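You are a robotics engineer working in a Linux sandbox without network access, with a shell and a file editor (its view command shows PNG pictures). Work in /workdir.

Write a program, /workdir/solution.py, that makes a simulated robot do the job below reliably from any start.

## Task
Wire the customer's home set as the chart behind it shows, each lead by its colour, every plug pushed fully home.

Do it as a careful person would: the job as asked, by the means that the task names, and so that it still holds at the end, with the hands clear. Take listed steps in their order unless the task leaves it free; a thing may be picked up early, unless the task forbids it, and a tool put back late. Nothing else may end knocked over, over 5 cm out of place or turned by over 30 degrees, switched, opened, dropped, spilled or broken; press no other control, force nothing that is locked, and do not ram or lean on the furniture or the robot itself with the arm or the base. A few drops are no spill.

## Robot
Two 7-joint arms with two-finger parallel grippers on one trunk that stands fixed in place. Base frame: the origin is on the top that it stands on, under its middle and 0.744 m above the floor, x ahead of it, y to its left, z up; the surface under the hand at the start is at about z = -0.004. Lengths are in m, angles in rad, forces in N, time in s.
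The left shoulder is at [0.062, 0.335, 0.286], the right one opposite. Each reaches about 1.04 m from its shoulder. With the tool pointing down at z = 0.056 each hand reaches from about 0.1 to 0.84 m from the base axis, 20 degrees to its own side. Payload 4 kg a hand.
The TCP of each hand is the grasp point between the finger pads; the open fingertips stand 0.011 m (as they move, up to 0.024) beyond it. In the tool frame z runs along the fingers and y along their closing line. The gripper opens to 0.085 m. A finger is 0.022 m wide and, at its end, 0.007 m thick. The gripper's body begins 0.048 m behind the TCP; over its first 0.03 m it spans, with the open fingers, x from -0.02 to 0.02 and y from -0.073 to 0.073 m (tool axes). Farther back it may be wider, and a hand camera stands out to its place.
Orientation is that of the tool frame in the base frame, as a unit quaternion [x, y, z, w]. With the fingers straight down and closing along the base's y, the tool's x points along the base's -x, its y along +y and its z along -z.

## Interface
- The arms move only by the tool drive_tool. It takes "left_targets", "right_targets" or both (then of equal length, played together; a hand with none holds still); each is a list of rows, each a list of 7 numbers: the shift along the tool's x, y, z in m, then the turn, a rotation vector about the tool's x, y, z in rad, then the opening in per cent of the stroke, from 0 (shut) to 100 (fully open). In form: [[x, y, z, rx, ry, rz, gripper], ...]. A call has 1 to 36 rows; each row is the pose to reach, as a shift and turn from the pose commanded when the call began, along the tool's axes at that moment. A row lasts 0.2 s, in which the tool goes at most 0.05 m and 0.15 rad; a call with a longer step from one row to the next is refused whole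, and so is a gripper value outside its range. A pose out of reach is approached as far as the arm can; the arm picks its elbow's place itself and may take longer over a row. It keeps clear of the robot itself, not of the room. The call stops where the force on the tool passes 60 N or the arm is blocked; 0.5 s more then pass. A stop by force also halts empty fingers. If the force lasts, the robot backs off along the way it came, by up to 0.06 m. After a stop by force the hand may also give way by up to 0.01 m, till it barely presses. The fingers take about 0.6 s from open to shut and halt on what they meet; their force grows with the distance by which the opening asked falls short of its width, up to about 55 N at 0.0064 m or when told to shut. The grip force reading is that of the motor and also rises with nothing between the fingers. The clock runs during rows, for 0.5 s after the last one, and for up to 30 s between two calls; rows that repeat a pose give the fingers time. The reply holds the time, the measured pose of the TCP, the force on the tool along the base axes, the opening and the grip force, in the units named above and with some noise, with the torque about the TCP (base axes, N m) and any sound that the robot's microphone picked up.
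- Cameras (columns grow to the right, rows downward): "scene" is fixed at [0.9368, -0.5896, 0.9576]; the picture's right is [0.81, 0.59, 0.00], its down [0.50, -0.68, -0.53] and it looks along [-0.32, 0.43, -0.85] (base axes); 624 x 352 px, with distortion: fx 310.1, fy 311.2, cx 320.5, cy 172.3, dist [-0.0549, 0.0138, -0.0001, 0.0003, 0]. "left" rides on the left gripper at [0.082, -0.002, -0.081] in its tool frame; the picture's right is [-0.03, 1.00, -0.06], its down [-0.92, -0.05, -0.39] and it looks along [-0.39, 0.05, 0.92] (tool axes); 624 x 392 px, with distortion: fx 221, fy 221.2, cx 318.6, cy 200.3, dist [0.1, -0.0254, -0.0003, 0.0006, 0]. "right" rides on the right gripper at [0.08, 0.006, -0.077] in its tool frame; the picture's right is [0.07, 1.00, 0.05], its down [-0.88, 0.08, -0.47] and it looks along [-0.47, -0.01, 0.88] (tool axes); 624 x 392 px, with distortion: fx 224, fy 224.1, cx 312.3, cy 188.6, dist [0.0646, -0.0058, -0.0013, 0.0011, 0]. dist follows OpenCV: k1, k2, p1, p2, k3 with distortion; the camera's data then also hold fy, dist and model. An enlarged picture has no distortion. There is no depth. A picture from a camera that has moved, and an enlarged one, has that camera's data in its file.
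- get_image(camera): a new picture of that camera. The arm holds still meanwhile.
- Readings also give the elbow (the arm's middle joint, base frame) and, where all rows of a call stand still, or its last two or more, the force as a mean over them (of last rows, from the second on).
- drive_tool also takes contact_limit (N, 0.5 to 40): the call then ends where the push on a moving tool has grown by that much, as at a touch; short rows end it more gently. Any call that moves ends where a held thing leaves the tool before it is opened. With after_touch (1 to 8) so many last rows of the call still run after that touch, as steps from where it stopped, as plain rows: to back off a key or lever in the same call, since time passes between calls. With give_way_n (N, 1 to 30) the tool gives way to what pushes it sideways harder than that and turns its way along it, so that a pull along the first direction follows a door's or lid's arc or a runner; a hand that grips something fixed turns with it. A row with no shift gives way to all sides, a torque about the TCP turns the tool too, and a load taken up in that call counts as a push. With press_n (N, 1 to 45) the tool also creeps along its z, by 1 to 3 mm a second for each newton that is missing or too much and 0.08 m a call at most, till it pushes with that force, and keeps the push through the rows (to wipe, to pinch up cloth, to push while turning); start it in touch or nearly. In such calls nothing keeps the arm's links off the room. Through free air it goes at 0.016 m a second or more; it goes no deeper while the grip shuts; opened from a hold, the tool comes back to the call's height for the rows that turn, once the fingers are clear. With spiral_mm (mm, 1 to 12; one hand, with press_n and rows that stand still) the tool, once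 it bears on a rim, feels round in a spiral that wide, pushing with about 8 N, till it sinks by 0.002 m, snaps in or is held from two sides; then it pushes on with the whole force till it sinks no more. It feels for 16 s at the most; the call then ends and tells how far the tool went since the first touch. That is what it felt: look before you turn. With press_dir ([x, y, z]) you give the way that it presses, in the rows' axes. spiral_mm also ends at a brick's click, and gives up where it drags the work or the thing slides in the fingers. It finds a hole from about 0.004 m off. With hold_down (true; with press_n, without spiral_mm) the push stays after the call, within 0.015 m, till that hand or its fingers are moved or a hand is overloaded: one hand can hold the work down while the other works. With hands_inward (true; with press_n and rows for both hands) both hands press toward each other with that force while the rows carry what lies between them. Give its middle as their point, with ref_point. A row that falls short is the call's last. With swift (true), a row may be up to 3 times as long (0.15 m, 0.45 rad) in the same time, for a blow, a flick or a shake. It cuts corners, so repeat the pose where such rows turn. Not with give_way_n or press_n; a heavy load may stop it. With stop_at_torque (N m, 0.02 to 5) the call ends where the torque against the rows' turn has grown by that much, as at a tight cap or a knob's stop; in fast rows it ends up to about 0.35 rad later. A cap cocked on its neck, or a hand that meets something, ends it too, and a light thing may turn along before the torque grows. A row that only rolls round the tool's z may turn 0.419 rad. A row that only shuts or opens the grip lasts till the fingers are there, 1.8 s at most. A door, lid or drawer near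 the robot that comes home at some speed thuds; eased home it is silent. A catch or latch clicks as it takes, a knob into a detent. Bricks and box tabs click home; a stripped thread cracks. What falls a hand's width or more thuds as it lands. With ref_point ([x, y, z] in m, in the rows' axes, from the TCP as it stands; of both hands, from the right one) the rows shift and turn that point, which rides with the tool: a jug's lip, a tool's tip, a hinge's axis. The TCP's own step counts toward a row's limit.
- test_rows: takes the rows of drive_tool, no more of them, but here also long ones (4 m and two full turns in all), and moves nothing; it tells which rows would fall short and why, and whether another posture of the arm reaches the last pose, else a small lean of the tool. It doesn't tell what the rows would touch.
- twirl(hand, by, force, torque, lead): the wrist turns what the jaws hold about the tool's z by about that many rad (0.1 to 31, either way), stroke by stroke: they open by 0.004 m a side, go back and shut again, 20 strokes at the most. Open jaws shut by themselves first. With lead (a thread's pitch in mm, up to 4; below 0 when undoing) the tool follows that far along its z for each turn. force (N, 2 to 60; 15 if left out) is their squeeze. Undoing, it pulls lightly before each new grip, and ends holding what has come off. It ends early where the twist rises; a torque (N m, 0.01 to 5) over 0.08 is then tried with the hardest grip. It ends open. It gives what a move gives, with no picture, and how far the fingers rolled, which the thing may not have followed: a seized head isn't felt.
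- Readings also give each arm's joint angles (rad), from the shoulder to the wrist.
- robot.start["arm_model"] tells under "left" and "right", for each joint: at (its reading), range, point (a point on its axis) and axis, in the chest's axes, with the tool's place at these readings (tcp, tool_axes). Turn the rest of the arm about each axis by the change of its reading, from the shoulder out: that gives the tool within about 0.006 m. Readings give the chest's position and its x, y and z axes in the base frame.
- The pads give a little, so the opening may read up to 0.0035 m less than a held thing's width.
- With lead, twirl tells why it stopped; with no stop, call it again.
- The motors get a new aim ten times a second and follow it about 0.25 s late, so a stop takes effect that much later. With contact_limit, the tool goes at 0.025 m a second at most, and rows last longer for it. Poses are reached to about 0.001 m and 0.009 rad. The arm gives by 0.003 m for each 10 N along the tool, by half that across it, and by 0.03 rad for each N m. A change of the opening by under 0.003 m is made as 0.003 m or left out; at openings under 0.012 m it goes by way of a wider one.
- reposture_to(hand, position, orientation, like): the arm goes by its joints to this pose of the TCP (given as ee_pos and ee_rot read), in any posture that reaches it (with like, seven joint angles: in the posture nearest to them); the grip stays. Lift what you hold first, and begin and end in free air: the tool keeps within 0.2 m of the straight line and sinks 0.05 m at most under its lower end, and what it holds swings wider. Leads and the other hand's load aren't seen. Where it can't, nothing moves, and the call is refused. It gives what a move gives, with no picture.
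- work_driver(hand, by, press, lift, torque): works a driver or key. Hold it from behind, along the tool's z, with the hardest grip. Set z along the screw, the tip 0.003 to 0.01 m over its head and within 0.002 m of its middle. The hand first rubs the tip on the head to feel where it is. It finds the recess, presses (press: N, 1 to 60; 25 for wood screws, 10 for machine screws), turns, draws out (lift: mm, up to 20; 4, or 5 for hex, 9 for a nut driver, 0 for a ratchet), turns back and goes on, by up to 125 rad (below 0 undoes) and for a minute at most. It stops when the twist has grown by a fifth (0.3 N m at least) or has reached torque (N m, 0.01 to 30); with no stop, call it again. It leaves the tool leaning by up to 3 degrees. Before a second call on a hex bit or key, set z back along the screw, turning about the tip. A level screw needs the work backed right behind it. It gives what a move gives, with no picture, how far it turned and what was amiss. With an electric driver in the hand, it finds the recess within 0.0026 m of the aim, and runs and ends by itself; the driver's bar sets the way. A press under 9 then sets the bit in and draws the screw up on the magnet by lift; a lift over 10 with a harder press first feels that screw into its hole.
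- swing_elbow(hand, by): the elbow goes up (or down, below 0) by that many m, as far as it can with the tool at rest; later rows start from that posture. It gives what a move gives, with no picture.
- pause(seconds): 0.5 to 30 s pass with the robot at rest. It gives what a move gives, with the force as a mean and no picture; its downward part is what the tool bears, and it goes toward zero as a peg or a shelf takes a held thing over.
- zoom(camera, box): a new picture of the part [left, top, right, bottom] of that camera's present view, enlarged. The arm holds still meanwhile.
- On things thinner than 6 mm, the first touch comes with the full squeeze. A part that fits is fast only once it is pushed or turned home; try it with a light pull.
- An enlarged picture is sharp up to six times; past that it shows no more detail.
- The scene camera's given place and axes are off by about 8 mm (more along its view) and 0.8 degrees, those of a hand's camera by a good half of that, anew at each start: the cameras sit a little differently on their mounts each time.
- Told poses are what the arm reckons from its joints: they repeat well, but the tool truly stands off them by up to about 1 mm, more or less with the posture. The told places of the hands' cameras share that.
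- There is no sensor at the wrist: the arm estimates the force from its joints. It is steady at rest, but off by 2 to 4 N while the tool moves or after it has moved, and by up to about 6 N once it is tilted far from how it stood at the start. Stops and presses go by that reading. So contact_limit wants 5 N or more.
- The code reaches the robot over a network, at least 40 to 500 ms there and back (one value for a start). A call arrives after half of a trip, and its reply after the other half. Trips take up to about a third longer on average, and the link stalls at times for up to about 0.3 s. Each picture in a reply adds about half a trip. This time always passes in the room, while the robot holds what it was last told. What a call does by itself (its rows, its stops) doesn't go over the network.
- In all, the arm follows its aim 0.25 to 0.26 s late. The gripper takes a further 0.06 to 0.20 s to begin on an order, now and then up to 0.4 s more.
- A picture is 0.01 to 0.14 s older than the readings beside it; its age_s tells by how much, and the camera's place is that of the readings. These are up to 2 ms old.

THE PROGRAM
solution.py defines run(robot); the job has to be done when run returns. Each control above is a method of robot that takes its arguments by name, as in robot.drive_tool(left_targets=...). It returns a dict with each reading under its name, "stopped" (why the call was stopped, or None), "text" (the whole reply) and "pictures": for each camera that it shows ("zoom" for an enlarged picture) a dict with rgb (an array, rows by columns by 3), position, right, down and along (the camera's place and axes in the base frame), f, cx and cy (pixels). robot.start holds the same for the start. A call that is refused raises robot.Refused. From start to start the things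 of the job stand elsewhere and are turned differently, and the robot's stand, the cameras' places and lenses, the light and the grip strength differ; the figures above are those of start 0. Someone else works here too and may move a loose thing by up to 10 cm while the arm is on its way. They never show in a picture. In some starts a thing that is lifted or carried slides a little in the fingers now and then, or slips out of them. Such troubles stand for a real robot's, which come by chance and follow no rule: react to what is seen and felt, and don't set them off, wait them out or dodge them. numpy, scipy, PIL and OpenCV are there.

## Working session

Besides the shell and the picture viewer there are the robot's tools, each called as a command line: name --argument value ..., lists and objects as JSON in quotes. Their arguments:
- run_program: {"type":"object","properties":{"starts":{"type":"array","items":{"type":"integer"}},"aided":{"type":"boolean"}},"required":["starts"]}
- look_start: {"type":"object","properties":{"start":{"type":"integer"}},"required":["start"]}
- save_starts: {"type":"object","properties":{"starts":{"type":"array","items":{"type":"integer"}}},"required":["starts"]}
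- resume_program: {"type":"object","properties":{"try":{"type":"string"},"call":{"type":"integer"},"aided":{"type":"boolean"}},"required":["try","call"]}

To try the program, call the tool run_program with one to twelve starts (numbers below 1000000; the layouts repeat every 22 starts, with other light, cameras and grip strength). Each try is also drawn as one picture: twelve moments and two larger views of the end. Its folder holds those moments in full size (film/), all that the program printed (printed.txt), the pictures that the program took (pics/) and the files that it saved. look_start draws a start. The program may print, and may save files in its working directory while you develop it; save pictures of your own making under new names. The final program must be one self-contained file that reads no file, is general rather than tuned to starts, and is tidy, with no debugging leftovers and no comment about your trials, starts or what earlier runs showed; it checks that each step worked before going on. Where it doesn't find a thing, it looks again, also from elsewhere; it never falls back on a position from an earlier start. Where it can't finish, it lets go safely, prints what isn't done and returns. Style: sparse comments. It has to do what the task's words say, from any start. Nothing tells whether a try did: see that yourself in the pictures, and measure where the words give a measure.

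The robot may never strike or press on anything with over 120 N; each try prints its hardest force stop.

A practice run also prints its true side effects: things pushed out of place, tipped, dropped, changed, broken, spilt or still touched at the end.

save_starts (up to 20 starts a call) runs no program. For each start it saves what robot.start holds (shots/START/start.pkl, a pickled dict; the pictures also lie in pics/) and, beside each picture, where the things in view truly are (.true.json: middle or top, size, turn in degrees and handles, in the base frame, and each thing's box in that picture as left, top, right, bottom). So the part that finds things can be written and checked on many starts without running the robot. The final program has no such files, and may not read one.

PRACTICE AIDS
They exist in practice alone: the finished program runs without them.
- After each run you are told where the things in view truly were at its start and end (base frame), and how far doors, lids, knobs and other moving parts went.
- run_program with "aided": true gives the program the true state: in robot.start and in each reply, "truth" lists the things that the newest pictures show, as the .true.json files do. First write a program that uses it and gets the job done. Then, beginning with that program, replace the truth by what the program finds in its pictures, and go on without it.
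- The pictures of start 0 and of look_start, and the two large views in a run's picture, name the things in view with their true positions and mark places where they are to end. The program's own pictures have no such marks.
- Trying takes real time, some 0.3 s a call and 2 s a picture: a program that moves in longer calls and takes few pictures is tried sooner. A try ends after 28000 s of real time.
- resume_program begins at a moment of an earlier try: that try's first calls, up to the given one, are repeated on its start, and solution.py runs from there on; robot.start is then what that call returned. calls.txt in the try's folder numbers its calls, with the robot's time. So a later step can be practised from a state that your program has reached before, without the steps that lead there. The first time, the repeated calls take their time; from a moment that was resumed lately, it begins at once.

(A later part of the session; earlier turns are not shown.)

```bash
cd /workdir && cat src/f_plug.py
```

```text
# Plugs. A plug's origin is the middle of its body's front; its x runs back towards the cable.

@dataclass(frozen=True)
class Kind:
    socket: str
    body: tuple
    nose: tuple
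    boot: float = 0.009

    @functools.cache
    def parts(self):
        """Point clouds whose hulls are the body, the boot and the nose."""
        ring = np.array([(0, np.cos(a), np.sin(a)) for a in (np.arange(16) + 0.5) * np.pi / 8])

        def section(x, width, height, rounding):
            if self.socket == "round":
                width, rounding = height, height / 2
            return [x, 0, 0] + ring * rounding + np.sign(ring) * ([0, width / 2, height / 2] - np.r_[rounding])

        (length, width, height), (reach, *nose) = self.body, self.nose
        cut = 0.0003 if self.socket == "round" else 0.0008
        body = [section(x, width - less, height - less, 0.0012)
                for x, less in ((0, 2 * cut), (cut, 0), (length - cut, 0), (length, 2 * cut))]
        boot = [section(length + x, d, d, d / 2) for x, d in ((0, 0.0088), (self.boot, 0.0057))]
        tip = [section(x, nose[0], nose[1] - less, 0.0002)
               for x, less in ((0, 0), (0.002 - reach, 0), (-reach, 0.003))]
        return np.vstack(body), np.vstack(boot), np.vstack(tip)


NETWORK = Kind("square", (0.027, 0.0146, 0.0128), (0.0115, 0.0115, 0.008))
KINDS = {"black": Kind("round", (0.027, 0.0115, 0.0115), (0.009, 0.005, 0.005)),
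         "white": Kind("flat", (0.027, 0.0202, 0.0116), (0.009, 0.0135, 0.005)),
         "green": NETWORK, "blue": NETWORK, "red": NETWORK, "yellow": NETWORK}


@dataclass(eq=False)
class Plug:
    colour: str
    state: np.ndarray  # x, y, z, heading, pitch, roll, scale
    score: float = 0.0

    @property
    def kind(self):
        return KINDS[self.colour]

    @property
    def heading(self):
        return wrap(self.state[3])

    @property
    def axes(self):
        return Rotation.from_euler("ZYX", self.state[3:6]).as_matrix()

    @property
    def middle(self):
        return self.place([self.kind.body[0] / 2, 0, 0])

    @property
    def tail(self):
        return self.place([self.kind.body[0] + self.kind.boot, 0, 0])

    @property
    def on_side(self):
        return np.cos(2 * self.state[5]) < 0

    @property
    def lowest(self):
        return self.place(np.vstack(self.kind.parts()))[:, 2].min()

    def place(self, points):
        return self.state[:3] + self.state[6] * np.asarray(points) @ self.axes.T

    def flipped(self):
        return Plug(self.colour, np.r_[self.place([self.kind.body[0], 0, 0]), self.heading + np.pi, 0, 0, 1])

    def turned(self, pitch, roll):
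        plug = Plug(self.colour, np.r_[self.state[:4], pitch, roll, 1])
        plug.state[:3] += self.middle - plug.middle
        return plug

    def settle(self, table, eye):
        """Lays a plug that was seen all but on the table right on it."""
        self.state[5] = wrap(2 * self.state[5]) / 2 * (self.kind.socket != "round")
        self.state[4:6] *= np.abs(self.state[4:6]) > (0.06, 0.1)
        if self.lowest - table < 0.0025:
            ray = self.middle - eye
            self.state[:3] -= ray * (self.lowest - table) / ray[2]

    def mask(self, view, grow=0.0):
        mask = np.zeros(view.rgb.shape[:2], np.uint8)
        for part in self.kind.parts():
            outline = cv2.convexHull(np.int32(np.round(view.project(self.place(part)))))
            cv2.fillConvexPoly(mask, outline, 1)
        pixels = int(grow * view.f / np.linalg.norm(self.middle - view.eye))
        return cv2.dilate(mask, cv2.getStructuringElement(cv2.MORPH_ELLIPSE, (2 * pixels + 1,) * 2)) > 0


def over(values, limit, softness):
    return np.clip((values - limit) / softness + 0.5, 0, 1)


def tint(difference):
    """Lightness, hue in degrees and strength of a difference of log colours."""
    red, green, blue = np.moveaxis(difference, -1, 0)
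    a, b = (red - green) / np.sqrt(2), (red + green - 2 * blue) / np.sqrt(6)
    return (red + green + blue) / 3, np.degrees(np.arctan2(b, a)), np.hypot(a, b)


def colour_cast(views, bench):
    """The log colour of white to a camera, judged by the lightest of the devices' tops."""
    patch = grid(0.022 * UP, bench.normal, np.arange(-0.02, -0.005, 0.001), bench.along, np.arange(-0.012, 0.012, 0.001))
    tops = np.vstack([socket.centre + patch for socket in bench.sockets])
    seen = np.vstack([view.sample(tops, view.unhidden()).reshape(-1, 3) for view in views])
    lightest = np.log(seen[seen.sum(1) >= np.nanpercentile(seen.sum(1), 80)] + 10)
    return np.median(lightest - lightest[:, 1:2], 0)


def colour_maps(view, bench):
    """For each lead's colour, how much each pixel shows it, judged against the table nearby."""
    if view.colours is None:
        height, width = view.rgb.shape[:2]
        ground, hidden = view.ground(bench.table), view.hand_mask()
        depth = (ground - view.eye) @ view.axes[:, 2]
        bare = bench.holds(ground) & ~hidden
        bare = bare if bare.sum() > 500 else ~hidden
        table = np.where(bare[..., None], view.rgb, np.median(view.rgb[bare], 0)).astype(np.uint8)
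        shrink = min(31 * np.median(depth) / (0.08 * view.f), 1.0)
        table = cv2.resize(table, None, fx=shrink, fy=shrink, interpolation=cv2.INTER_NEAREST)
        table = cv2.medianBlur(cv2.copyMakeBorder(table, *[15] * 4, cv2.BORDER_REFLECT), 31)
        table = np.log(cv2.resize(np.float32(table[15:-15, 15:-15]), (width, height)) + 10) - view.cast
        smooth = np.log(cv2.GaussianBlur(np.float32(view.rgb), (0, 0), 0.7) + 10) - view.cast
        light, hue, strength = tint(smooth - table)
        vivid, warm = strength + 0.25 * np.minimum(light, 0), strength * np.cos(np.radians(hue - 35))
        _, own_hue, own_strength = tint(smooth)
        reddish = over(57 + 10 * np.minimum(own_strength, 1), own_hue, 6)
        # Strong light washes out the leads as it does the table.
        yellow = np.array([1, 1, -2]) / np.sqrt(6)
        sallow = over(smooth @ yellow, np.clip(-0.8 * table @ yellow, 0.05, 0.11), 0.03)
        neutral = warm / tint(table)[2].clip(0.1, 0.25)

        def band(low, high, least):
            return over(hue, low, 6) * over(high, hue, 6) * over(vivid, least, least / 2)

        maps = {"red": band(-10, 66, 0.34) * reddish, "green": band(89, 175, 0.13), "blue": band(-150, -80, 0.14),
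                "yellow": band(40, 89, 0.1 - 0.3 * np.clip(light, -0.3, 0)) * sallow * (1 - reddish)}
        plain = np.clip(1 - sum(maps.values()), 0, 1)
        maps["black"] = plain * over(0.5 * neutral - light, 0.75, 0.3) * over(-light, 0.25, 0.2)
        maps["white"] = plain * over(warm + 0.4 * light, 0.085, 0.06) * over(light, -0.2, 0.2)
        maps["glare"] = plain * over(light, 0.08, 0.06)
        view.colours = {colour: np.float32(np.where(hidden, np.nan, shown)) for colour, shown in maps.items()}
    return view.colours


CELL = 0.0015


def plug_template(kind, heading):
    offsets = CELL * np.mgrid[-24:25, -24:25]
    x = offsets[0] * np.cos(heading) + offsets[1] * np.sin(heading)
    y = np.abs(offsets[1] * np.cos(heading) - offsets[0] * np.sin(heading))
    end, side = kind.body[0] / 2, kind.body[1] / 2
    zones = [(0.8, -end, end, -1, side), (0.2, end, end + 0.016, -1, 0.002),
             (-0.3, end + 0.002, end + 0.014, 0.005, side + 0.004),
             (-0.3, -end - 0.02, -end - 0.001, -1, 0.004), (-0.25, -end, end, side + 0.002, side + 0.007)]
    template = 0
    for weight, x0, x1, y0, y1 in zones:
        zone = over(x, x0, CELL) * over(x1, x, CELL) * over(y, y0, CELL) * over(y1, y, CELL)
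        template = template + weight * zone / zone.sum()
    return np.float32(template)


def guess_plugs(views, bench, colour, plans):
    """Rough poses of the loose plugs of a colour on a stack of level grids, best first."""
    shown = []
    for view in views:
        image = colour_maps(view, bench)[colour].copy()
        for plug in bench.plugged():
            image[plug.mask(view, 0.003)] = 0
        shown.append([view.sample(plan, image) for plan in plans])
    shown = (np.nansum(shown, 0) / np.maximum(np.isfinite(shown).sum(0), len(views) * 0.67).round()) ** len(views)
    shown = np.float32(shown * (bench.local(plans)[0] > -0.003))
    if shown.sum() < 30:
        return []
    headings = np.radians(np.arange(-180, 180, 10))
    templates = [plug_template(KINDS[colour], heading) for heading in headings]
    scores = np.array([[cv2.filter2D(layer, -1, template, borderType=cv2.BORDER_CONSTANT) for layer in shown]
                       for template in templates]) * bench.holds(plans)
    best = scores == ndimage.maximum_filter(scores, (7, 5, 5, 5), mode=("wrap", *3 * ["constant"]))
    guesses = []
    for k, *at in sorted(np.argwhere(best & (scores > 0.5 - 0.08 * len(views))), key=lambda at: -scores[tuple(at)]):
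        guesses.append(bench.lying(colour, plans[tuple(at)], bench.heading + headings[k]))
        guesses[-1].state[2] = plans[tuple(at)][2]
    return guesses


def find_plugs(view, bench, colour):
    """The plugs of a colour that a picture shows lying on the table, best first."""
    plan = grid(bench.point(0, bench.local(view.eye)[1], KINDS[colour].body[2] / 2), bench.normal,
                np.arange(-0.015, 0.31, CELL), bench.along, np.arange(-0.3, 0.3, CELL))
    return distinct([fit_plug(guess, [view], bench, LYING) for guess in guess_plugs([view], bench, colour, plan[None])[:8]])


def locate_plug(rough, views, bench):
    """The exact pose of a plug in close views, at whatever height and on whichever side it rests."""
    span = np.arange(-0.075, 0.075, CELL)
    plans = np.array([grid(rough.middle + rise * UP, bench.normal, span, bench.along, span)
                      for rise in np.arange(0, 0.045, 0.004)])

    def near(plug):
        rise = plug.middle[2] - rough.middle[2]
        return np.linalg.norm((plug.middle - rough.middle)[:2]) < (0.011 if rough.score else 0.05) + 0.6 * rise

    def best(guesses, leeway):
        fits = [fit_plug(guess, views, bench, leeway) for guess in guesses]
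        return max(fits, key=lambda plug: plug.score * (plug.lowest > bench.table - 0.005))

    plug = best([rough, rough.flipped(), *[*filter(near, guess_plugs(views, bench, rough.colour, plans))][:4]], ANYHOW)
    rolls = (0,) if plug.kind.socket == "round" else (0, -0.8, 0.8, np.pi / 2)
    tumbled = best([plug.turned(0, roll) for roll in rolls] + [plug.turned(-0.4, 0), plug.turned(0.4, 0)], TUMBLED)
    return tumbled if tumbled.score > 1.08 * plug.score else plug


def distinct(plugs):
    kept = []
    for plug in sorted(plugs, key=lambda plug: -plug.score):
        if plug.score > LEAST_SCORE and all(np.linalg.norm(plug.middle - other.middle) > 0.0105
                                            for other in kept):
            kept.append(plug)
    return kept


def outline(plug, view):
    """Points on a plug's outline in its own axes, their normals in the picture, and their part."""
    parts = plug.kind.parts()
    pixels = [np.float32(view.project(plug.place(part))) for part in parts]
    rims = [cv2.convexHull(p, returnPoints=False)[:, 0] for p in pixels]
    from_behind = (view.eye - plug.state[:3]) @ plug.axes[:, 0] > -0.01
    spacing = max(0.0009 * view.f / np.linalg.norm(plug.middle - view.eye), 1.0)
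    found = []
    for number, covers in enumerate(([1] if from_behind else [1, 2], [0], [0])):
        loop = np.r_[rims[number], rims[number][0]]
        sides = np.diff(pixels[number][loop], axis=0)
        run = np.r_[0, np.cumsum(np.linalg.norm(sides, axis=1))]
        at = np.arange(0, run[-1], spacing)
        points = np.transpose([np.interp(at, run, c) for c in parts[number][loop].T])
        normals = unit(sides)[np.searchsorted(run, at, "right") - 1, ::-1] * [1, -1]
        seen = np.ones(len(at), bool)
        for other in covers:
            rim = pixels[other][rims[other]]
            outward = unit(np.roll(rim, -1, 0) - rim)[:, ::-1] * [1, -1]
            beyond = view.project(plug.place(points)) @ outward.T - (rim * outward).sum(1)
            seen &= beyond.max(1) > spacing
        found.append((points[seen], normals[seen], np.full(seen.sum(), number)))
    return [np.concatenate(column) for column in zip(*found)]


def edge_evidence(plug, view, bench, offsets):
    """How much the picture looks like the plug's edge at these offsets from its outline."""
    points, normals, part = outline(plug, view)
    pixels = view.project(plug.place(points))
    per_metre = view.f / ((plug.middle - view.eye) @ view.axes[:, 2])
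    lines = np.float32(pixels[:, None] + normals[:, None] * offsets[:, None] * per_metre)
    shown, rgb = (cv2.remap(image, lines, None, cv2.INTER_LINEAR, borderValue=(np.nan,) * 4)
                  for image in (colour_maps(view, bench)[plug.colour], view.unhidden()))

    def step(values, blur):
        sigma = max(blur, 0.8 / per_metre) / (offsets[1] - offsets[0])
        slope = ndimage.gaussian_filter1d(values, sigma, 1, order=1, mode="nearest", truncate=2.5)
        return np.nan_to_num(2.5 * sigma * slope)

    contrast = np.linalg.norm(step(np.sqrt(rgb / 255), 0.00015), axis=2)
    contrast /= contrast + 0.06
    falls = np.clip(-step(shown, 0.0004), -0.3, 1)
    evidence = np.where(part[:, None] < 2, contrast * (0.6 + falls), 0.8 * contrast)
    nudged = [view.project(Plug(plug.colour, plug.state + d).place(points)) for d in 1e-5 * np.eye(7)]
    motion = ((nudged - pixels) * normals).sum(2).T / (1e-5 * per_metre)
    seen = np.isfinite(shown[:, len(offsets) // 2])
    return evidence[seen], motion[seen]


LYING = (0.01, 0.01, 0.0002, 0.3, 0.01, 0.01, 0.02)
ANYHOW = (0.01, 0.01, 0.002, 0.3, 0.08, 0.15, 0.03)
TUMBLED = (0.01, 0.01, 0.005, 0.3, 0.3, 0.5, 0.02)
GUIDED = (0.004, 0.002, 0.0002, 0.03, 0.01, 0.01, 0.005)
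LEAST_SCORE = 0.4


def fit_plug(plug, views, bench, leeway, reach=0.004):
    """Moves a plug's model onto its outline in the pictures, and scores the match."""
    start, plug = plug.state, Plug(plug.colour, plug.state.copy())
    stiffness = np.diag(1 / np.square(leeway))
    for spread in np.geomspace(reach / 2, 0.00025, 6):
        offsets = np.arange(-1, 1.01, 0.04) * (0.001 + 2 * spread)
        evidence, motion = map(np.vstack, zip(*(edge_evidence(plug, v, bench, offsets) for v in views)))
        if len(evidence) < 10:
            return plug
        change = np.zeros(7)
        for _ in range(6):
            near = np.exp(-0.5 * ((offsets - (motion @ change)[:, None]) / spread) ** 2)
            votes = evidence ** 4 * near / (near.sum(1, keepdims=True) + 1e-9)
            total = votes.sum(1) + 1e-12
            weights = total / (total + 0.02) / (0.0006 + spread) ** 2
            pull = motion.T @ (weights * (votes @ offsets) / total) + stiffness @ (start - plug.state)
            change = np.linalg.solve(motion.T * weights @ motion + stiffness, pull)
        plug.state += change
    length, width, _ = plug.kind.body
    inside = plug.place(grid(0, np.eye(3)[0], np.linspace(0.1, 0.9, 12) * length,
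                             np.eye(3)[1], np.linspace(-0.38, 0.38, 6) * width))
    filled, glare = (np.array([view.sample(inside, colour_maps(view, bench)[colour]) for view in views])
                     for colour in (plug.colour, "glare"))
    filled = np.maximum(filled, 0.6 * glare)
    plug.score = (evidence * near).max(1).mean() * np.nansum(filled) / max(np.isfinite(filled).sum(), 36)
    return plug
```

```bash
cd /workdir && cat src/g_grasp.py src/h_plan.py
```

```text
# Grasps

CABLE = 0.004
WIDEST_TURN = 2.1


def trace_cable(points, start):
    """Thins the points seen of a cable; gives each its heading and its distance along the cable from start."""
    flat = points[:, :2] @ [1, 1j]
    near = np.abs(np.unique(np.round(flat / 0.007))[:, None] * 0.007 - flat) < 0.009
    weights = near / near.sum(1, keepdims=True)
    offsets = flat - (weights @ flat)[:, None]
    moment = (weights * offsets ** 2).sum(1)
    slim = np.abs(moment) > np.maximum(0.65 * (weights * np.abs(offsets) ** 2).sum(1), 0.003 ** 2)
    nodes = np.r_[start[:2] @ [1, 1j], weights @ flat]
    gaps = np.abs(nodes[:, None] - nodes)
    distances = dijkstra(gaps + 8 * np.maximum(gaps - 0.014, 0), indices=0)[1:]
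    return list(zip((weights @ points)[slim], np.angle(moment[slim]) / 2, distances[slim]))


class Floor:
    """A map of where each lead lies on the table."""

    PIXEL = 0.001

    def __init__(self, bench, views):
        self.bench = bench
        self.plan = grid(bench.point(0, -0.2, CABLE / 2), bench.normal, np.arange(0, 0.3, self.PIXEL),
                         bench.along, np.arange(0, bench.length + 0.4, self.PIXEL))
        seen = np.array([view.sample(self.plan, colour_maps(view, bench)[colour])
                         for view in views for colour in COLOURS]).reshape(len(views), -1, *self.plan.shape[:2])
        apart = np.array([np.linalg.norm(self.plan - view.eye, axis=2) for view in views])[:, None] + np.isnan(seen)
        nearest = np.take_along_axis(seen, apart.argmin(0)[None], 0)[0]
        self.shown = dict(zip(COLOURS, (nearest > 0.5) & bench.holds(self.plan)))

    def cable(self, plug):
        return trace_cable(self.plan[self.shown[plug.colour]], plug.tail)

    def prune(self, plugs):
        """Keeps only what hangs together with one of these plugs."""
        for colour, shown in self.shown.items():
            shown = ndimage.binary_opening(shown, np.ones((2, 2)))
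            labels, _ = ndimage.label(ndimage.maximum_filter(shown, 13))
            ends = [labels[np.linalg.norm((self.plan - plug.tail)[..., :2], axis=2) < 0.025]
                    for plug in plugs if plug.colour == colour]
            long = np.bincount(labels[shown], minlength=labels.max() + 1) > 300
            self.shown[colour] = shown & (np.isin(labels, np.concatenate([[], *ends])) | long[labels] & (colour in HUES))

    def flank(self, colour, side, along):
        """How far along the row a lead reaches on the side of a plug that lies at `along`."""
        out, places, _ = self.bench.local(self.plan[self.shown[colour]])
        beyond = side * (places[(out > 0.02) & (out < 0.21)] - along)
        return along + side * beyond.max(initial=0.01)

    def layering(self):
        """Which leads are seen to cross over which, and which touch."""
        shown = np.array([self.shown[colour] for colour in COLOURS])

        def lines(angle, *reaches):
            shifts = np.round(np.outer([*reaches, *np.negative(reaches)], level(angle)[:2])).astype(int)
            return functools.reduce(np.logical_and, (np.roll(shown, shift, (1, 2)) for shift in shifts))[:, taken]

        taken, angles = shown.any(0), np.arange(18) * np.pi / 18
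        whole = np.array([lines(angle, 0, 4, 8, 11) for angle in angles])
        broken = np.array([lines(angle, 4, 7, 10) | lines(angle, 9, 12, 15) for angle in angles]) & ~shown[:, taken]
        askew = np.any([np.roll(broken, k, 0) for k in range(3, 16)], 0)
        above = np.einsum("kai,kbi->abi", whole, askew).sum(2)
        near = np.float32(ndimage.maximum_filter(shown, (1, 5, 5))).reshape(len(COLOURS), -1)
        return above > np.maximum(above.T, 2), near @ near.T > 0

    def crowding(self, plugs):
        """The share of the fingers' room around each of these like plugs that other leads take."""
        taken = sum(self.shown[colour] for colour in COLOURS if colour != plugs[0].colour)
        room = grid(0, np.eye(3)[0], np.linspace(-0.01, 0.042, 20), np.eye(3)[1], np.linspace(-0.024, 0.024, 19))
        out, along, _ = self.bench.local(np.array([plug.place(room) for plug in plugs]))
        cells = np.array([out, along + 0.2]) / self.PIXEL
        return ndimage.map_coordinates(taken, cells, order=0, cval=1).mean((1, 2))


class Relief:
    """How high the leads lie around a spot on a plug's cable, the plug itself left out."""

    PIXEL = 0.0005

    def __init__(self, bench, spot, plug, views, others):
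        span = np.arange(-0.09, 0.09, self.PIXEL)
        plan = grid(np.r_[spot[:2], bench.table], np.eye(3)[1], span, np.eye(3)[0], span)
        self.corner, self.table = plan[0, 0, :2], bench.table
        levels, unknown, seen = np.arange(CABLE / 2, 0.036, CABLE), 63, []
        for view in views:
            maps = colour_maps(view, bench)
            code = np.uint8(sum(~(maps[colour] < 0.5) << bit for bit, colour in enumerate(COLOURS)))
            code[bench.local(view.ground(bench.table))[0] < 0.003] = 0
            code[plug.mask(view, 0.001)] = unknown
            seen.append([cv2.remap(code, np.float32(view.project(plan + z * UP)), None,
                                   cv2.INTER_NEAREST, borderValue=unknown) for z in levels])
        agreed = np.bitwise_and.reduce(seen) * ((np.array(seen) != unknown).sum(0) > 1)
        support = ndimage.gaussian_filter(np.float32(agreed > 0), (0, 8, 8))
        agreed *= support >= ndimage.maximum_filter1d(support, 7, 0)
        tops = np.float32(levels + CABLE / 2)[:, None, None]
        self.heights = ndimage.grey_opening((tops * (agreed > 0)).max(0), 3)
        own = agreed >> COLOURS.index(plug.colour) & 1
        self.foreign = ndimage.grey_opening((tops * (agreed > 0) * (1 - own)).max(0), 5)
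        own = (tops * own).max(0)[::2, ::2]
        self.cable = trace_cable((plan[::2, ::2] + (own[..., None] - CABLE / 2) * UP)[own > 0], spot)
        for other in others:
            for part in map(other.place, other.kind.parts()):
                hull = cv2.convexHull(np.int32(np.round((part[:, :2] - self.corner) / self.PIXEL)))
                cover = cv2.fillConvexPoly(np.zeros_like(self.heights), hull, part[:, 2].max() - bench.table)
                self.heights, self.foreign = np.maximum([self.heights, self.foreign], cover)
        self.padded = ndimage.grey_dilation(self.heights, 5)

    def at(self, layer, points):
        cells = np.round((points[..., :2] - self.corner) / self.PIXEL).astype(int).clip(0, len(layer) - 1)
        return layer[cells[..., 1], cells[..., 0]] + self.table

    def bycatch(self, point, heading, half):
        """How surely fingers that far to each side of a point would take another lead along."""
        gap = grid(point, level(heading), np.arange(-0.014, 0.012, 0.001),
                   level(heading + np.pi / 2), np.arange(-half, half, 0.001))
        beside, above = self.at(self.foreign, gap) > point[2] - 0.004, self.at(self.heights, gap) > point[2] + 0.016
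        return min(beside.sum() / 40, 1) + min(above.sum() / 40, 1)


@dataclass
class Grasp:
    pose: np.ndarray
    plug: Plug
    width: float
    opening: float
    square: bool  # square on the body's rear, as plugging in needs it
    cost: float = 0.0

    @property
    def tip(self):
        return self.pose[:3] + finger_reach(self.width) * axes_of(self.pose)[:, 2]

    def closed(self):
        """The grasp once the fingers have turned the plug square to themselves."""
        plug, across = replace(self.plug, state=self.plug.state.copy()), axes_of(self.pose)[:, 1]
        pivot = [(self.tip - plug.state[:3]) @ plug.axes[:, 0], 0, 0]
        plug.state[3] += wrap(2 * (np.arctan2(across[0], -across[1]) - plug.heading)) / 2
        if self.square:
            plug.state[5] = -across[2]
        plug.state[:3] += self.plug.place(pivot) - plug.place(pivot)
        plug.state[:3] += across * (across @ (self.pose[:3] - plug.state[:3]))
        return replace(self, plug=plug)

    def hand_for(self, goal):
        swing = goal.axes @ self.plug.axes.T
        point = goal.state[:3] + swing @ (self.pose[:3] - self.plug.state[:3])
        return pose_of(point, swing @ axes_of(self.pose))

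    def plug_at(self, pose):
        swing = axes_of(pose) @ axes_of(self.pose).T
        point = pose[:3] + swing @ (self.plug.state[:3] - self.pose[:3])
        angles = Rotation.from_matrix(swing @ self.plug.axes).as_euler("ZYX")
        return Plug(self.plug.colour, np.r_[point, angles, self.plug.state[6]])


def plug_sites(plug):
    """Where the fingers could close: point, heading, the two lines they would press on, square, cost."""
    def flanks(start, end, width, height):
        width, height = (height, width) if plug.on_side else (width, height)
        shoulder = 0 if plug.kind.socket == "round" else height / 2 - 0.0025
        return upright.place(grid(shoulder * UP, np.eye(3)[1], width * np.array([-0.5, 0.5]),
                                  np.eye(3)[0], np.arange(start + 0.001, end, 0.002)))

    upright = plug.turned(plug.state[4], wrap(4 * plug.state[5]) / 4)
    body, nose = flanks(0, *plug.kind.body), flanks(-plug.kind.nose[0], 0, *plug.kind.nose[1:])
    level_enough = not plug.on_side and abs(plug.state[4]) < 0.3
    for behind, cost in ((0.018, 0), (0.021, 0.03), (0.015, 0.05), (0.024, 0.2), (0.028, 0.4),
                         (0.011, 0.1), (0.004, 0.2), (-0.004, 0.5), (0.032, 0.6), (-0.013, 1.5)):
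        for askew in (0, -0.3, 0.3, -0.6, 0.6, -0.85, 0.85):
            yield (plug.place([behind, 0, 0]), plug.heading + askew, body if behind > -0.01 else nose,
                   level_enough and 0.014 < behind < (0.025 if askew else 0.03), cost + abs(askew))


def cable_sites(relief, spot):
    for point, heading, distance in relief.cable:
        if 0.004 < distance < 0.06 and point[2] < spot[2] + 0.009:
            flanks = grid(point + 0.0015 * UP, level(heading + np.pi / 2), CABLE * np.array([-0.5, 0.5]),
                          level(heading), np.arange(-0.018, 0.018, 0.0005))
            for askew in (0, -0.45, 0.45, -0.8, 0.8):
                yield point, heading + askew, flanks, False, 0.5 + 5 * distance + abs(askew)


def fingertips(gap):
    """Points on the underside of the open fingers, from the middle between their tips."""
    ys = np.r_[np.linspace(-0.0015, 0.007, 7), 0.01, 0.014, 0.017] + gap / 2
    zs = np.r_[np.zeros(7), -0.008, -0.012, -0.027]
    return np.array([(x, side * y, z) for x in np.linspace(-0.011, 0.011, 13)
                     for y, z in zip(ys, zs) for side in (-1, 1)])


def possible_grasps(plug, sites, relief, whim):
    """Grasps from above, each as deep as what lies around allows."""
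    pitch, roll = np.reshape(np.meshgrid((-0.2, -0.1, 0, 0.08, 0.15, 0.21, 0.26, 0.3, 0.37, 0.45, 0.55, 0.68),
                                         (0, -0.13, 0.13, -0.27, 0.27)), (2, -1))
    solid = plug.place(np.vstack([np.linspace(part, part[::-1] * [1, 0, 0] + part * [0, 1, 1], 8).reshape(-1, 3)
                                  for part in plug.kind.parts()]))
    for point, heading, flanks, square, cost in sites:
        if abs(wrap(heading)) > WIDEST_TURN:
            heading, square = heading + np.pi, False
        tools = Rotation.from_euler("ZXY", np.c_[0 * roll + heading, roll, -pitch]).as_matrix() * [1, -1, -1]
        width = np.linalg.norm(flanks[0, 0] - flanks[1, 0])
        near = (np.vstack([solid, *flanks]) - point) @ turn(heading * UP)
        half = np.abs(near[(np.abs(near[:, :2]) < (0.0125, 0.03)).all(1), 1]).max(initial=width / 2)
        cost += whim()
        for play, risk in ((0.003, 0), (0.0016, 0.15)):
            risk += 1.5 * relief.bycatch(point, heading, half + play)
            tips = fingertips(2 * (half + play)) @ tools.swapaxes(1, 2)
            drop = np.minimum(point[2] + tips[..., 2].min(1) - relief.table - 0.0004, 0.0055)
            ends = point - (drop / tools[:, 2, 2])[:, None] * tools[:, :, 2]
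            tips += ends[:, None]
            lift, safe_lift = (np.maximum(relief.at(layer, tips) - tips[..., 2], 0).max(1)
                               for layer in (relief.heights, relief.padded))
            lift = np.where(safe_lift < 0.005, safe_lift, lift)
            ends[:, 2] += lift
            on_pad = (flanks - ends[:, None, None]) @ tools[:, None]
            between = np.abs(on_pad[..., 0]) < 0.0105
            bite = np.sort(-on_pad[..., 2] * between)[..., -3].min(1)
            depth, covered = drop - lift, between[:, 0].sum(1)
            costs = cost + risk + 30 * lift + 0.6 * np.minimum((safe_lift - lift) / 0.006, 1)
            costs += np.clip(1 - bite / 0.004, 0, 1) + 1.5 * np.abs(roll) + 0.6 * np.abs(pitch - 0.06)
            points = ends - finger_reach(width) * tools[:, :, 2]
            for i in np.flatnonzero(bite > 0.001):
                firm = square and not roll[i] and abs(pitch[i]) < 0.4 and depth[i] > (0.002 if covered[i] > 5 else 0.004)
                yield Grasp(pose_of(points[i], tools[i]), plug, width, 2 * (half + play), firm, costs[i])


# The order of the moves. A place is a complex number: distance from the devices + i * distance along the row.

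HALF_LEAD, HANDY = 0.195, 0.065
AWKWARD, READY, PLUGGED = range(3)
TANGLE, BEAM = 8, 700

# covers[a, b] tells that lead a lies on lead b. Each field has a first axis that counts layouts.
Layouts = collections.namedtuple("Layouts", "places states covers")


def hindrance(end, mate, plugged, place):
    """How much the lead from an end to its mate bars the fingers from a plug at a place."""
    angles = np.linspace(-0.14, 1.82, 15, dtype=np.float32)
    half, offset = (np.complex64(z)[:, None] for z in ((mate - end) / 2, end - place))
    bulge = 0.9 * np.sqrt(np.maximum(HALF_LEAD ** 2 - np.abs(half) ** 2, 0.002))
    apart = np.abs(offset + half * (1 - np.cos(angles)) + bulge * np.sin(angles))
    tall = np.where(plugged[:, None], over(0.6, angles, 0.3), over(0.2, angles, 0.3))
    return ((2 + 6 * tall) * over(0.018 + 0.01 * tall, apart, 0.024)).max(1)


class Agenda:
    """Orders the moves so that no lead gets twisted, taut, wound round another or laid on a loose plug."""

    def __init__(self, bench, floor, covers, plugs, ready):
        sockets, numbers = bench.sockets, np.arange(len(bench.sockets))
        self.homes = np.array([bench.place(bench.seated(s).middle) for s in sockets])
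        places = np.array([bench.place(plugs.get(s, bench.seated(s)).middle) for s in sockets])
        states = np.array([READY if s in ready else AWKWARD if s in plugs else PLUGGED for s in sockets])
        self.now = Layouts(places[None], states[None], covers[None])
        self.leads = np.array([COLOURS.index(s.colour) for s in sockets])
        self.mates = ((self.leads == self.leads[:, None]) & (numbers != numbers[:, None])).argmax(1)
        self.sides = np.sign(numbers - self.mates)
        self.flanks = np.array([floor.flank(s.colour, *where) for s, *where in zip(sockets, self.sides, places.imag)])
        self.middle = -bench.origin[1] / bench.along[1]
        self.lanes = np.arange(-0.1, bench.length + 0.1, 0.02)

    def one_arm(self, a, b):
        return (np.minimum(a, b) > self.middle - OVERLAP) | (np.maximum(a, b) < self.middle + OVERLAP)

    @staticmethod
    def between(places, starts, goals):
        """Which of the places lie between a start and its goal, along the row."""
        return (places - goals[:, None]).imag * (places - np.reshape(starts, (-1, 1))).imag < 0

    def harm(self, before, i, goals, plugging):
        """What taking plug i to each of these places costs."""
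        mate, lead = self.mates[i], self.leads[i]
        places, states = (np.where(self.mates == mate, new[:, None], old)
                          for new, old in zip((goals, PLUGGED * plugging), before))
        loose, above = states < PLUGGED, before.covers[:, self.leads, lead]
        span = goals - places[:, mate]
        costs = TANGLE * over(0.025, span.imag * self.sides[i], 0.04) + 30 * np.maximum(np.abs(span) - 0.24, 0)
        costs += 4 * np.maximum(np.abs(span.imag) - 0.13, 0) * loose[:, [i, mate]].sum(1)
        costs += 1.5 * np.abs(goals - before.places[:, i]) * (above & loose).sum(1)
        costs += (self.between(before.places, before.places[:, i], goals) * (TANGLE * above + 0.2 * ~loose)).sum(1)
        for j in np.flatnonzero(self.leads != lead):
            near = np.abs((places[:, j] - goals).imag) < 0.16
            for a, b in ((i, j), (j, i)):
                rows = np.flatnonzero(near & loose[:, b])
                costs[rows] += hindrance(places[rows, a], places[rows, self.mates[a]], ~loose[rows, a], places[rows, b])
        return costs

    def moves(self, layouts, i):
        """Each move of plug i: the layout that it starts from, its cost, and the layout that it leaves."""
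        here, home, lead = layouts.places[:, i, None].imag, self.homes[i].imag, self.leads[i]
        staging = np.abs(self.lanes - (here + home) / 2) < np.abs(here - home) / 2 + 0.09
        staging &= self.one_arm(self.lanes, here)
        staging &= layouts.states[:, i, None] <= np.where(np.abs(self.lanes - here) > 0.025, READY, AWKWARD)
        rows, choice = np.nonzero(np.c_[layouts.states[:, i] == READY, staging])
        goals, plugging = np.r_[self.homes[i], HANDY + 1j * self.lanes][choice], choice == 0
        places, states, covers = after = Layouts(*(field[rows] for field in layouts))
        waiting = np.interp(layouts.places.real, (0.1, 0.16, 0.2), (0, 0.1, 0.8)).sum(1)
        costs = 1 + waiting[rows] + self.harm(after, i, goals, plugging)
        flanks = np.where(places == self.now.places, self.flanks, places.imag + 0.02 * self.sides)
        inside = (flanks - goals[:, None].imag) * self.sides > -0.01
        covered = inside & inside[:, self.mates] & ~covers[:, self.leads, lead] | self.between(places, places[:, i], goals)
        covers[:, lead, self.leads] |= (covered | covered[:, self.mates]) & (self.leads != lead)
        places[:, i], states[:, i] = goals, np.where(plugging, PLUGGED, self.one_arm(goals.imag, home))
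        return rows, costs, *after

    def outlook(self, places, states, covers):
        """A guess at what finishing from each layout costs."""
        costs = (1.1 * (PLUGGED - states) + 6 * np.abs((places - self.homes).imag)).sum(1)
        for i, j in itertools.combinations(range(len(self.homes)), 2):
            up, down = covers[:, self.leads[i], self.leads[j]], covers[:, self.leads[j], self.leads[i]]
            stuck = (up | (states[:, j] == PLUGGED)) & (down | (states[:, i] == PLUGGED))
            costs += (places[:, i].imag > places[:, j].imag) * (0.2 + TANGLE * stuck)
        return costs

    def first_move(self, reluctance):
        """Beam search to the end of the job; returns a socket's number, a place, and whether to plug in."""
        layouts, spent, plans, best = self.now, np.zeros(1), [[]], (np.inf, None)
        while len(spent) and len(plans[0]) < 40:
            found = [self.moves(layouts, i) for i in range(len(self.homes))]
            rows, costs, places, states, covers = map(np.concatenate, zip(*found))
            moved = np.repeat(np.arange(len(found)), [len(move[0]) for move in found])

            def move(k):
                return moved[k], places[k, moved[k]], states[k, moved[k]] == PLUGGED

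            spent = spent[rows] + costs + (0 if plans[0] else [reluctance(*move(k)) for k in range(len(rows))])
            order = np.argsort(spent + self.outlook(places, states, covers))[:20 * BEAM]
            lanes = places[order].imag
            kinds = np.c_[states[order], lanes.argsort(1), np.searchsorted(self.homes.imag, lanes)]
            kept = order[np.sort(np.unique(kinds @ np.sqrt(np.pi + np.arange(kinds.shape[1])), return_index=True)[1])[:BEAM]]
            to_do = (PLUGGED - states[kept]).sum(1)
            for k in kept[to_do == 0]:
                best = min(best, (spent[k], plans[rows[k]] + [move(k)]), key=lambda option: option[0])
            kept = kept[(to_do > 0) & (spent[kept] + to_do < best[0])]
            layouts, spent = Layouts(places[kept], states[kept], covers[kept]), spent[kept]
            plans = [plans[rows[k]] + [move(k)] for k in kept]
        self.cost, self.plan = best  # dev
        return (best[1] or plans[0])[0]
```

```bash
cd /workdir && sed -n 1,330p src/i_job.py
```

```text
# The job

LOOKOUTS = ((0.44, 0, 0.49, 0, 0.25), (0.4, 0.03, 0.48, -0.7, 0.2), (0.48, 0.05, 0.47, -1.35, 0.15),
            (0.58, 0.02, 0.45, -1.0, 0.25), (0.57, 0, 0.45, 0, 0.2), (0.58, -0.02, 0.45, 1.0, 0.25),
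            (0.5, -0.04, 0.47, 1.4, 0.15))
HOVER, LEAD_IN, CATCH = 0.062, 0.018, 0.0043
ROUNDS = 50


class Job:
    def __init__(self, robot):
        self.readings = dict(robot.start)
        self.arms = [Arm(robot, name, self.readings) for name in ("left", "right")]
        self.wall = self.bench = self.floor = self.agenda = None
        self.loose, self.setbacks, self.phantoms = {}, [], []
        self.covers, self.handled = np.zeros((len(COLOURS),) * 2, bool), np.zeros(len(COLOURS))
        self.tries = dict.fromkeys(COLOURS, 0)
        self.chance = np.random.default_rng(0)

    # Getting about

    def rest_pose(self, arm, out=0.2, z=0.3):
        along = (0.42 * arm.side - self.wall.point(out, 0, 0)[1]) / self.wall.along[1]
        return hand_pose(self.wall.point(out, along, z), 0, 0.3)

    def route(self, arm, pose):
        """Takes the empty hand to a pose: straight if it can, else high over the devices."""
        bench, opening = self.bench, max(arm.opening, float(arm.read("grip_width")))
        if bench.clears(steps([arm.pose, pose], 0.3), opening).all():
            with contextlib.suppress(OutOfReach):
                return arm.travel(pose)
        ends = [bench.local(end[:3]) for end in (arm.pose, pose)]
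        arm.travel(*(hand_pose(bench.point(min(out, 0.03), along, 0.23), 0, 0.25) for out, along, _ in ends), pose)

    def rest(self, arm):
        if np.linalg.norm(arm.pose - self.rest_pose(arm)) > 0.05:
            self.route(arm, self.rest_pose(arm))

    def go(self, arm, pose):
        self.rest(self.arms[arm is self.arms[0]])
        self.route(arm, pose)

    def nearer_arm(self, point):
        return self.arms[int(point[1] < 0)]

    def vantage(self, arm, point, spread=(np.zeros(3),)):
        """Poses near a point, as far out and as upright as the arm easily manages."""
        arm.opening = 0.085
        for back, tilt in itertools.product(np.arange(0, 0.2, 0.015), (0.1, 0.2, 0.3, 0.42)):
            poses = [hand_pose(point - back * self.wall.normal + shift, self.wall.heading, tilt) for shift in spread]
            if arm.slack(poses).min() > 0.004 and self.bench.clears(poses, arm.opening).all():
                return poses
        raise OutOfReach(f"the {arm.name} arm cannot look there")

    def ease_up(self, arm, pose):
        """Raises the hand gently, shedding a lead that has caught on a finger."""
        for shake in (0.02, -0.04, 0.05, -0.06):
            with contextlib.suppress(Trouble):
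                return arm.travel(pose, pace=0.5, contact_limit=7)
            if not self.readings["stopped"]:
                return
            note("caught", force=arm.read("force"))
            across = level(arm.pose[5] + np.pi / 2)
            aside = np.copysign(shake, arm.read("force") @ across if shake > 0 else -arm.read("force") @ across)
            slack = shifted(arm.pose, aside / 2 * across - 0.2 * self.bench.local(arm.pose[:3])[2] * UP)
            if self.bench.clears([slack], arm.opening)[0]:
                with contextlib.suppress(Trouble):
                    arm.travel(slack, pace=0.3, contact_limit=7)
        raise Trouble(f"the {arm.name} hand is caught")

    def let_go(self, arm):
        if arm.opening == 0:
            arm.grip(max(float(arm.read("grip_width")) + 0.007, 0.012))
        height = self.bench.local(arm.pose[:3])[2]
        if height < 0.08:
            across = axes_of(arm.pose)[:, 1]
            self.ease_up(arm, shifted(arm.pose, (0.095 - height) * unit(UP - across[2] * across)))

    def withdraw(self, arm):
        self.let_go(arm)
        _, along, height = self.bench.local(arm.pose[:3])
        if height < 0.2:
            self.ease_up(arm, *self.vantage(arm, self.bench.point(0.08, max(along, -0.05), 0.22)))

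    # Finding things

    def orient(self):
        """Looks about from above the partition to calibrate the cameras and find the set."""
        arms, lanes, views = self.arms, (0.15, -0.37), ([], [])
        move_both(arms, [hand_pose([*a.pose[:2], max(0.425, a.pose[2])], a.pose[5]) for a in arms])
        move_both(arms, [hand_pose([*a.pose[:2], 0.5], a.pose[5], tilt, 0.0) for a, tilt in zip(arms, (0.35, 0.21))])
        for arm, lane in zip(arms, lanes):
            pose = hand_pose([0.44, lane, 0.49], 0, 0.25)
            arm.reposture(pose, arm.postures(pose[None])[0][0, 7])
        for sway in (0, -0.05, 0.05):
            for x, y, z, heading, tilt in LOOKOUTS:
                move_both(arms, [hand_pose([x, lane + y + sway, z], heading, tilt, 0.0) for lane in lanes])
                for arm, seen in zip(arms, views):
                    seen.append(arm.look())
            with contextlib.suppress(Trouble):
                (arms[0].mount, left), (arms[1].mount, right) = map(calibrate, views)
                cloud = np.vstack([left, right])
                self.wall = arms[0].wall = arms[1].wall = Wall(cloud, views[0] + views[1])
                self.bench = Bench(self.wall, cloud)
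                break
        else:
            raise Trouble("the set and its chart were not found")
        move_both(arms, [hand_pose([0.52, 0.42 * arm.side, 0.5], 0, 0.25) for arm in arms])
        for arm in arms:
            arm.travel(self.rest_pose(arm, 0.13, 0.47), self.rest_pose(arm))
        return views[0] + views[1]

    def map_sockets(self):
        bench, sightings = self.bench, {arm: [] for arm in self.arms}
        for offset, height in ((0, 0.115), (0.028, 0.1), (0.014, 0.13)):
            for arm in self.arms:
                for along in np.arange(-0.04 - offset, bench.length + 0.09 + 3 * offset, 0.056)[::-arm.side]:
                    face = bench.point(0, along, SOCKET_HEIGHT)
                    if arm.serves(face, 0.05):
                        with contextlib.suppress(OutOfReach):
                            self.go(arm, *self.vantage(arm, bench.point(0.085, along, height)))
                            view = arm.look(face, 0.24)
                            sightings[arm] += [(view, *blob) for blob in socket_blobs(view, face, bench.heading)]
            sockets = locate_sockets(sum(sightings.values(), []), bench)
            if sorted(s.shape for s in sockets) == sorted(2 * [kind.socket for kind in KINDS.values()]):
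                break
        else:
            raise Trouble(f"found {len(sockets)} sockets, which do not match the leads")
        bench.align(sockets)
        for arm, seen in sightings.items():
            arm.cast = colour_cast([view for view, *_ in seen], bench) if seen else 0.0
            for socket in (socket for socket in sockets if arm.serves(socket.centre)):
                places = [on_level(view.eye, place, socket.centre[2]) for view, _, place in seen]
                places = [place for place in places if np.linalg.norm(place - socket.centre) < 0.004]
                arm.sockets[socket] = np.median(places or [socket.centre], 0)

    def read_wiring(self, views):
        bench = self.bench
        for heading in (1.2, -1.2, 0):
            with contextlib.suppress(Trouble):
                return read_chart(views, self.wall, bench.sockets)
            for along in np.linspace(0, bench.length, 6):
                pose = hand_pose(bench.point(-0.04, along, 0.36), heading, 0.2, 0.0)
                self.go(self.nearer_arm(pose), pose)
                views.append(self.nearer_arm(pose).look())
        return read_chart(views, self.wall, bench.sockets)

    def open_sockets(self, colour=None):
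        return [s for s in self.bench.sockets if not s.filled and colour in (None, s.colour)]

    def doubt(self, plug, records=None):
        """How often something has gone wrong with a plug in this place."""
        return sum(other.colour == plug.colour and np.linalg.norm(other.middle - plug.middle) < 0.02
                   for other in (self.setbacks if records is None else records))

    def cable_end(self, plug):
        """A stand-in, if there is one, for the unseen plug at the other end of this plug's cable."""
        run = sorted((spot for spot in self.floor.cable(plug) if 0.15 < spot[2] < 0.5), key=lambda spot: -spot[2])
        for end, heading, _ in run[:1]:
            onward = sum(point - end for point, *_ in run if np.linalg.norm(point - end) < 0.03)
            heading += np.pi * (onward @ level(heading) < 0)
            yield self.bench.lying(plug.colour, end - 0.015 * level(heading), heading)

    def survey(self):
        """Finds a loose plug for each open socket; a lead's left end belongs in its left socket."""
        bench, views = self.bench, []
        out, aside = self.chance.uniform((0.06, -0.04), (0.11, 0.04))
        first = min(self.arms, key=lambda arm: arm.pose[2])
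        for along in aside + np.linspace(0.02, bench.length, 4)[::-first.side]:
            arm = self.nearer_arm(bench.point(out, along))
            self.go(arm, *self.vantage(arm, bench.point(out, along, 0.24)))
            views.append(arm.look(bench.point(0.14, along), 0.5))
        self.floor, self.loose = Floor(bench, views), {}
        colours = [colour for colour in COLOURS if self.open_sockets(colour)]
        plugs = distinct([plug for view in views for colour in colours for plug in find_plugs(view, bench, colour)])
        for plug in plugs:
            plug.score -= 0.12 * self.doubt(plug, self.phantoms) + 0.12 * (bench.local(plug.middle)[0] < 0.006)
        for colour in colours:
            sockets = self.open_sockets(colour)
            ends = [plug for plug in distinct(plugs) if plug.colour == colour][:len(sockets)]
            known = ends + [plug for plug in bench.plugged() if plug.colour == colour]
            if len(known) == 1:
                ends += self.cable_end(known[0])
            left = sum(level(plug.heading + np.pi / 2) for plug in ends) + 0.5 * bench.along
            self.loose.update(zip(sockets, sorted(ends, key=lambda plug: plug.place([0.1, 0, 0]) @ left)))
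        self.floor.prune([*self.loose.values(), *bench.plugged()])
        seen, touching = self.floor.layering()
        known = seen | self.covers & ~seen.T
        self.covers = touching & (known | (self.handled[:, None] > self.handled) & ~known.T)

    def close_views(self, arm, spot):
        """Looks at a spot on the table from three sides."""
        bench, views = self.bench, []
        out, along, _ = bench.local(spot + self.chance.uniform(-0.012, 0.012, 3))
        spread = [-0.045 * bench.along, 0.045 * bench.along, 0.04 * bench.normal]
        for pose in self.vantage(arm, bench.point(max(out - 0.08, 0.01), max(along, -0.05), 0.11), spread):
            self.go(arm, pose)
            views.append(arm.look(spot, 0.2))
        return views

    def seat(self, arm, socket, gap=0.0):
        """The plug as it sits `gap` short of home, by this arm's own sight of the socket."""
        centre = arm.sockets[socket] + gap * self.bench.normal
        return Plug(socket.colour, np.r_[centre, self.bench.heading, 0, 0, np.median(self.bench.sizes)])

    def check(self, arm, socket):
        """Looks whether a socket holds its plug, and how far short of home."""
        seat = self.seat(arm, socket)
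        self.go(arm, *self.vantage(arm, seat.place([0.045, self.chance.uniform(-0.01, 0.01), 0.08])))
        view = arm.look(seat.middle, 0.12)
        seen = max((fit_plug(self.seat(arm, socket, gap), [view], self.bench, GUIDED, 0.002) for gap in (0, CATCH)),
                   key=lambda plug: plug.score)
        socket.gap, aside, _ = (seen.state[:3] - seat.state[:3]) @ seat.axes
        socket.filled = seen.score > LEAST_SCORE and abs(aside) < 0.002
        socket.home, socket.tugged = socket.home and socket.filled and socket.gap < 0.0022, False
        note("seated", score=seen.score, off=np.r_[socket.gap, aside], plug=seen, socket=self.bench.sockets.index(socket))

    # Planning

    def can_insert(self, arm, grasps, socket, leeway=0.0):
        if socket not in arm.sockets:
            return np.zeros(len(grasps), bool)
        before, home = ([grasp.closed().hand_for(self.seat(arm, socket, gap)) for grasp in grasps]
                        for gap in (LEAD_IN, 2 * leeway))
        return (arm.slack(before) > -leeway) & self.bench.clears(home)

    def handiness(self, arm, plugs, socket):
        """How well an arm gets at these plugs: under 1 not at all, over 4 to plug them straight in."""
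        def poses(tilt, bearings):
            return [hand_pose(p.place([0.02, 0, 0.02]) - 0.02 * tilt * level(bearing), bearing, tilt)
                    for p, bearing in zip(plugs, bearings)]

        square = np.array([plug.heading for plug in plugs])
        askew = square + wrap(self.bench.heading - square).clip(-0.6, 0.6)
        outward = [np.arctan2(*(plug.middle - arm.shoulder)[1::-1]) for plug in plugs]
        trials = [poses(0, askew), poses(0.13, askew), poses(0.25, askew), poses(0.5, square), poses(0.55, outward)]
        slack = np.array([arm.slack(trial) for trial in trials])
        direct = ((slack[:3] > 0) & [self.bench.clears(trial, 0.026) for trial in trials[:3]]).any(0)
        direct &= (np.abs(askew) < WIDEST_TURN) & (socket in arm.sockets)
        worth = (slack[2:] > 0).sum(0) + 4.2 * direct + 15 * slack[1].clip(-0.01, 0.02)
        return np.where([arm.serves(plug.middle) for plug in plugs], worth, -9)

    def choose(self):
        """The next move: the socket whose plug it is, the arm, the plug's next place, and whether it goes in."""
        sockets = self.bench.sockets
        handiness = {socket: np.array([self.handiness(arm, [plug], socket)[0] for arm in self.arms])
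                     for socket, plug in self.loose.items()}

        def reluctance(number, place, plugging):
            plug = self.loose[sockets[number]]
            there = self.bench.lying(plug.colour, self.bench.point(place.real, place.imag), self.bench.heading)
            tries = self.tries[plug.colour]
            return (0.1 * (self.doubt(plug) + tries) + (0 if plugging else 0.05 * max(tries - 2, 0) ** 2)
                    + (0 if plug.score else 1) + self.floor.crowding([plug, there]) @ [3, 0 if plugging else 10])

        ready = [socket for socket in self.loose if handiness[socket].max() > 4]
        self.agenda = Agenda(self.bench, self.floor, self.covers, self.loose, ready)
        number, place, plugging = self.agenda.first_move(reluctance)
        socket, mate = sockets[number], sockets[self.agenda.mates[number]]
        if mate in self.loose and handiness[socket].max() < 0.5 < handiness[mate].max():
            out, along, _ = self.bench.local(self.loose[mate].middle)
            if out > 0.11 and not self.doubt(self.loose[mate]):
                socket, place, plugging = mate, HANDY + 1j * along, False
        serves = np.array([arm.serves(self.bench.point(place.real, place.imag)) for arm in self.arms])
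        worth = handiness[socket] + 5 * serves * (handiness[socket] > 1.5)
        worth += self.chance.uniform(0, 2 * self.doubt(self.loose[socket]), 2)
        return socket, self.arms[np.argmax(worth)], place, plugging

    def plan_grasp(self, arm, plug, spot, views, socket=None):
        """The best grasp within reach near a spot; a square one only if it can go on to the socket."""
        others = [other for other in [*self.loose.values(), *self.bench.plugged()]
                  if np.linalg.norm(other.middle - plug.middle) > (0.01 if other.score else 0.03)]
        relief = Relief(self.bench, spot, plug, views, others)
        note("inspected", plug=plug, others=others, table=self.bench.table, spot=spot)
        doubt = self.doubt(plug) + self.tries[plug.colour] // 4
        sites = [*cable_sites(relief, spot), *(plug_sites(plug) if np.allclose(spot, plug.tail) else ())]
        grasps = list(possible_grasps(plug, sites, relief, lambda: self.chance.uniform(0, 0.8 * min(doubt, 3))))
        grasps = ([g for g in grasps if g.square and socket]
                  + [replace(g, square=False, cost=g.cost + 1.5 / (1 + doubt)) for g in grasps])
        grasps.sort(key=lambda grasp: grasp.cost)
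        for first in range(0, len(grasps), 80):
            batch = grasps[first:first + 80]
            slack = arm.slack([grasp.pose for grasp in batch])
            for i in np.argsort([grasp.cost for grasp in batch] - 50 * slack.clip(0, 0.005)):
                grasp = batch[i]
                if (slack[i] > 0 and self.bench.clears([grasp.pose], grasp.opening)[0]
                        and arm.spans(grasp.pose, shifted(grasp.pose, HOVER * UP))
                        and (not grasp.square or self.can_insert(arm, [grasp], socket)[0])):
                    return grasp
        raise OutOfReach("the fingers cannot get at it")

    def plan_haul(self, plug, socket):
        """An arm and a grasp on the nearest free stretch of the cable of a plug that cannot be taken itself."""
        run = self.floor.cable(plug)
        for mate in [self.loose[s] for s in self.loose if s is not socket] + self.bench.plugged():
            if mate.colour == plug.colour:
                run = [(point, heading, distance if distance < rest else 2 * HALF_LEAD - min(rest, HALF_LEAD))
                       for (point, heading, distance), (*_, rest) in zip(run, self.floor.cable(mate))]
        run = [spot for spot in run if spot[2] > 0.03]
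        if not run:
            raise Trouble("its cable was not found")
        stand_ins = [self.bench.lying(plug.colour, point, heading) for point, heading, _ in run]
        reach = np.array([self.handiness(arm, stand_ins, None) for arm in self.arms])
        costs = [distance for *_, distance in run] + 0.4 * self.floor.crowding(stand_ins)
        costs += np.interp(reach.max(0), (0, 1, 2), (2, 0.12, 0))
        costs += self.chance.uniform(0, 0.05 * self.doubt(plug), len(run))
        best = np.argmin(costs)
        arm, spot = self.arms[np.argmax(reach[:, best])], run[best][0]
        note("haul", spot=spot, distance=run[best][2])
        return arm, self.plan_grasp(arm, plug, spot, self.close_views(arm, spot))

    def resting_pose(self, arm, grasp, socket, place):
        """The hand's pose for laying a plug down near a place, free and handy for plugging in."""
        bench, plug, agenda = self.bench, grasp.plug, self.agenda
        number, tip = bench.sockets.index(socket), grasp.tip
        along, trail = bench.local(tip)[1], np.linalg.norm((plug.middle - tip)[:2])
        hauling = trail > 0.065
        lanes = np.arange(min(along, place.imag) - 0.09, max(along, place.imag) + 0.1, 0.012)
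        spots = grid(bench.point(0, 0), bench.normal, np.arange(0.04, 0.17, 0.015), bench.along, lanes).reshape(-1, 3)
        toppling = plug.on_side and grasp.width > 2 * CABLE
        swing = wrap(bench.heading - plug.heading)
        stances = [*itertools.product((0, swing / 2, 0.9 * swing), (0.1, 0.22, 0.4))]
        if toppling:
            stances += itertools.product((swing - 1.5, swing + 1.5), (0.6, 0.7, 0.8))
        poses, goals, costs = [], [], []
        for swing, tilt in stances:
            heading = np.clip(grasp.pose[5] + swing, -WIDEST_TURN, WIDEST_TURN)
            held = replace(grasp, pose=hand_pose(np.zeros(3), heading, tilt, bench.heading))
            axes, laid = axes_of(held.pose), grasp.plug_at(held.pose)
            lowest = min(max(laid.lowest, held.tip[2] - 0.012), (hand_points(round(grasp.width + 0.008, 3)) @ axes[2]).min())
```

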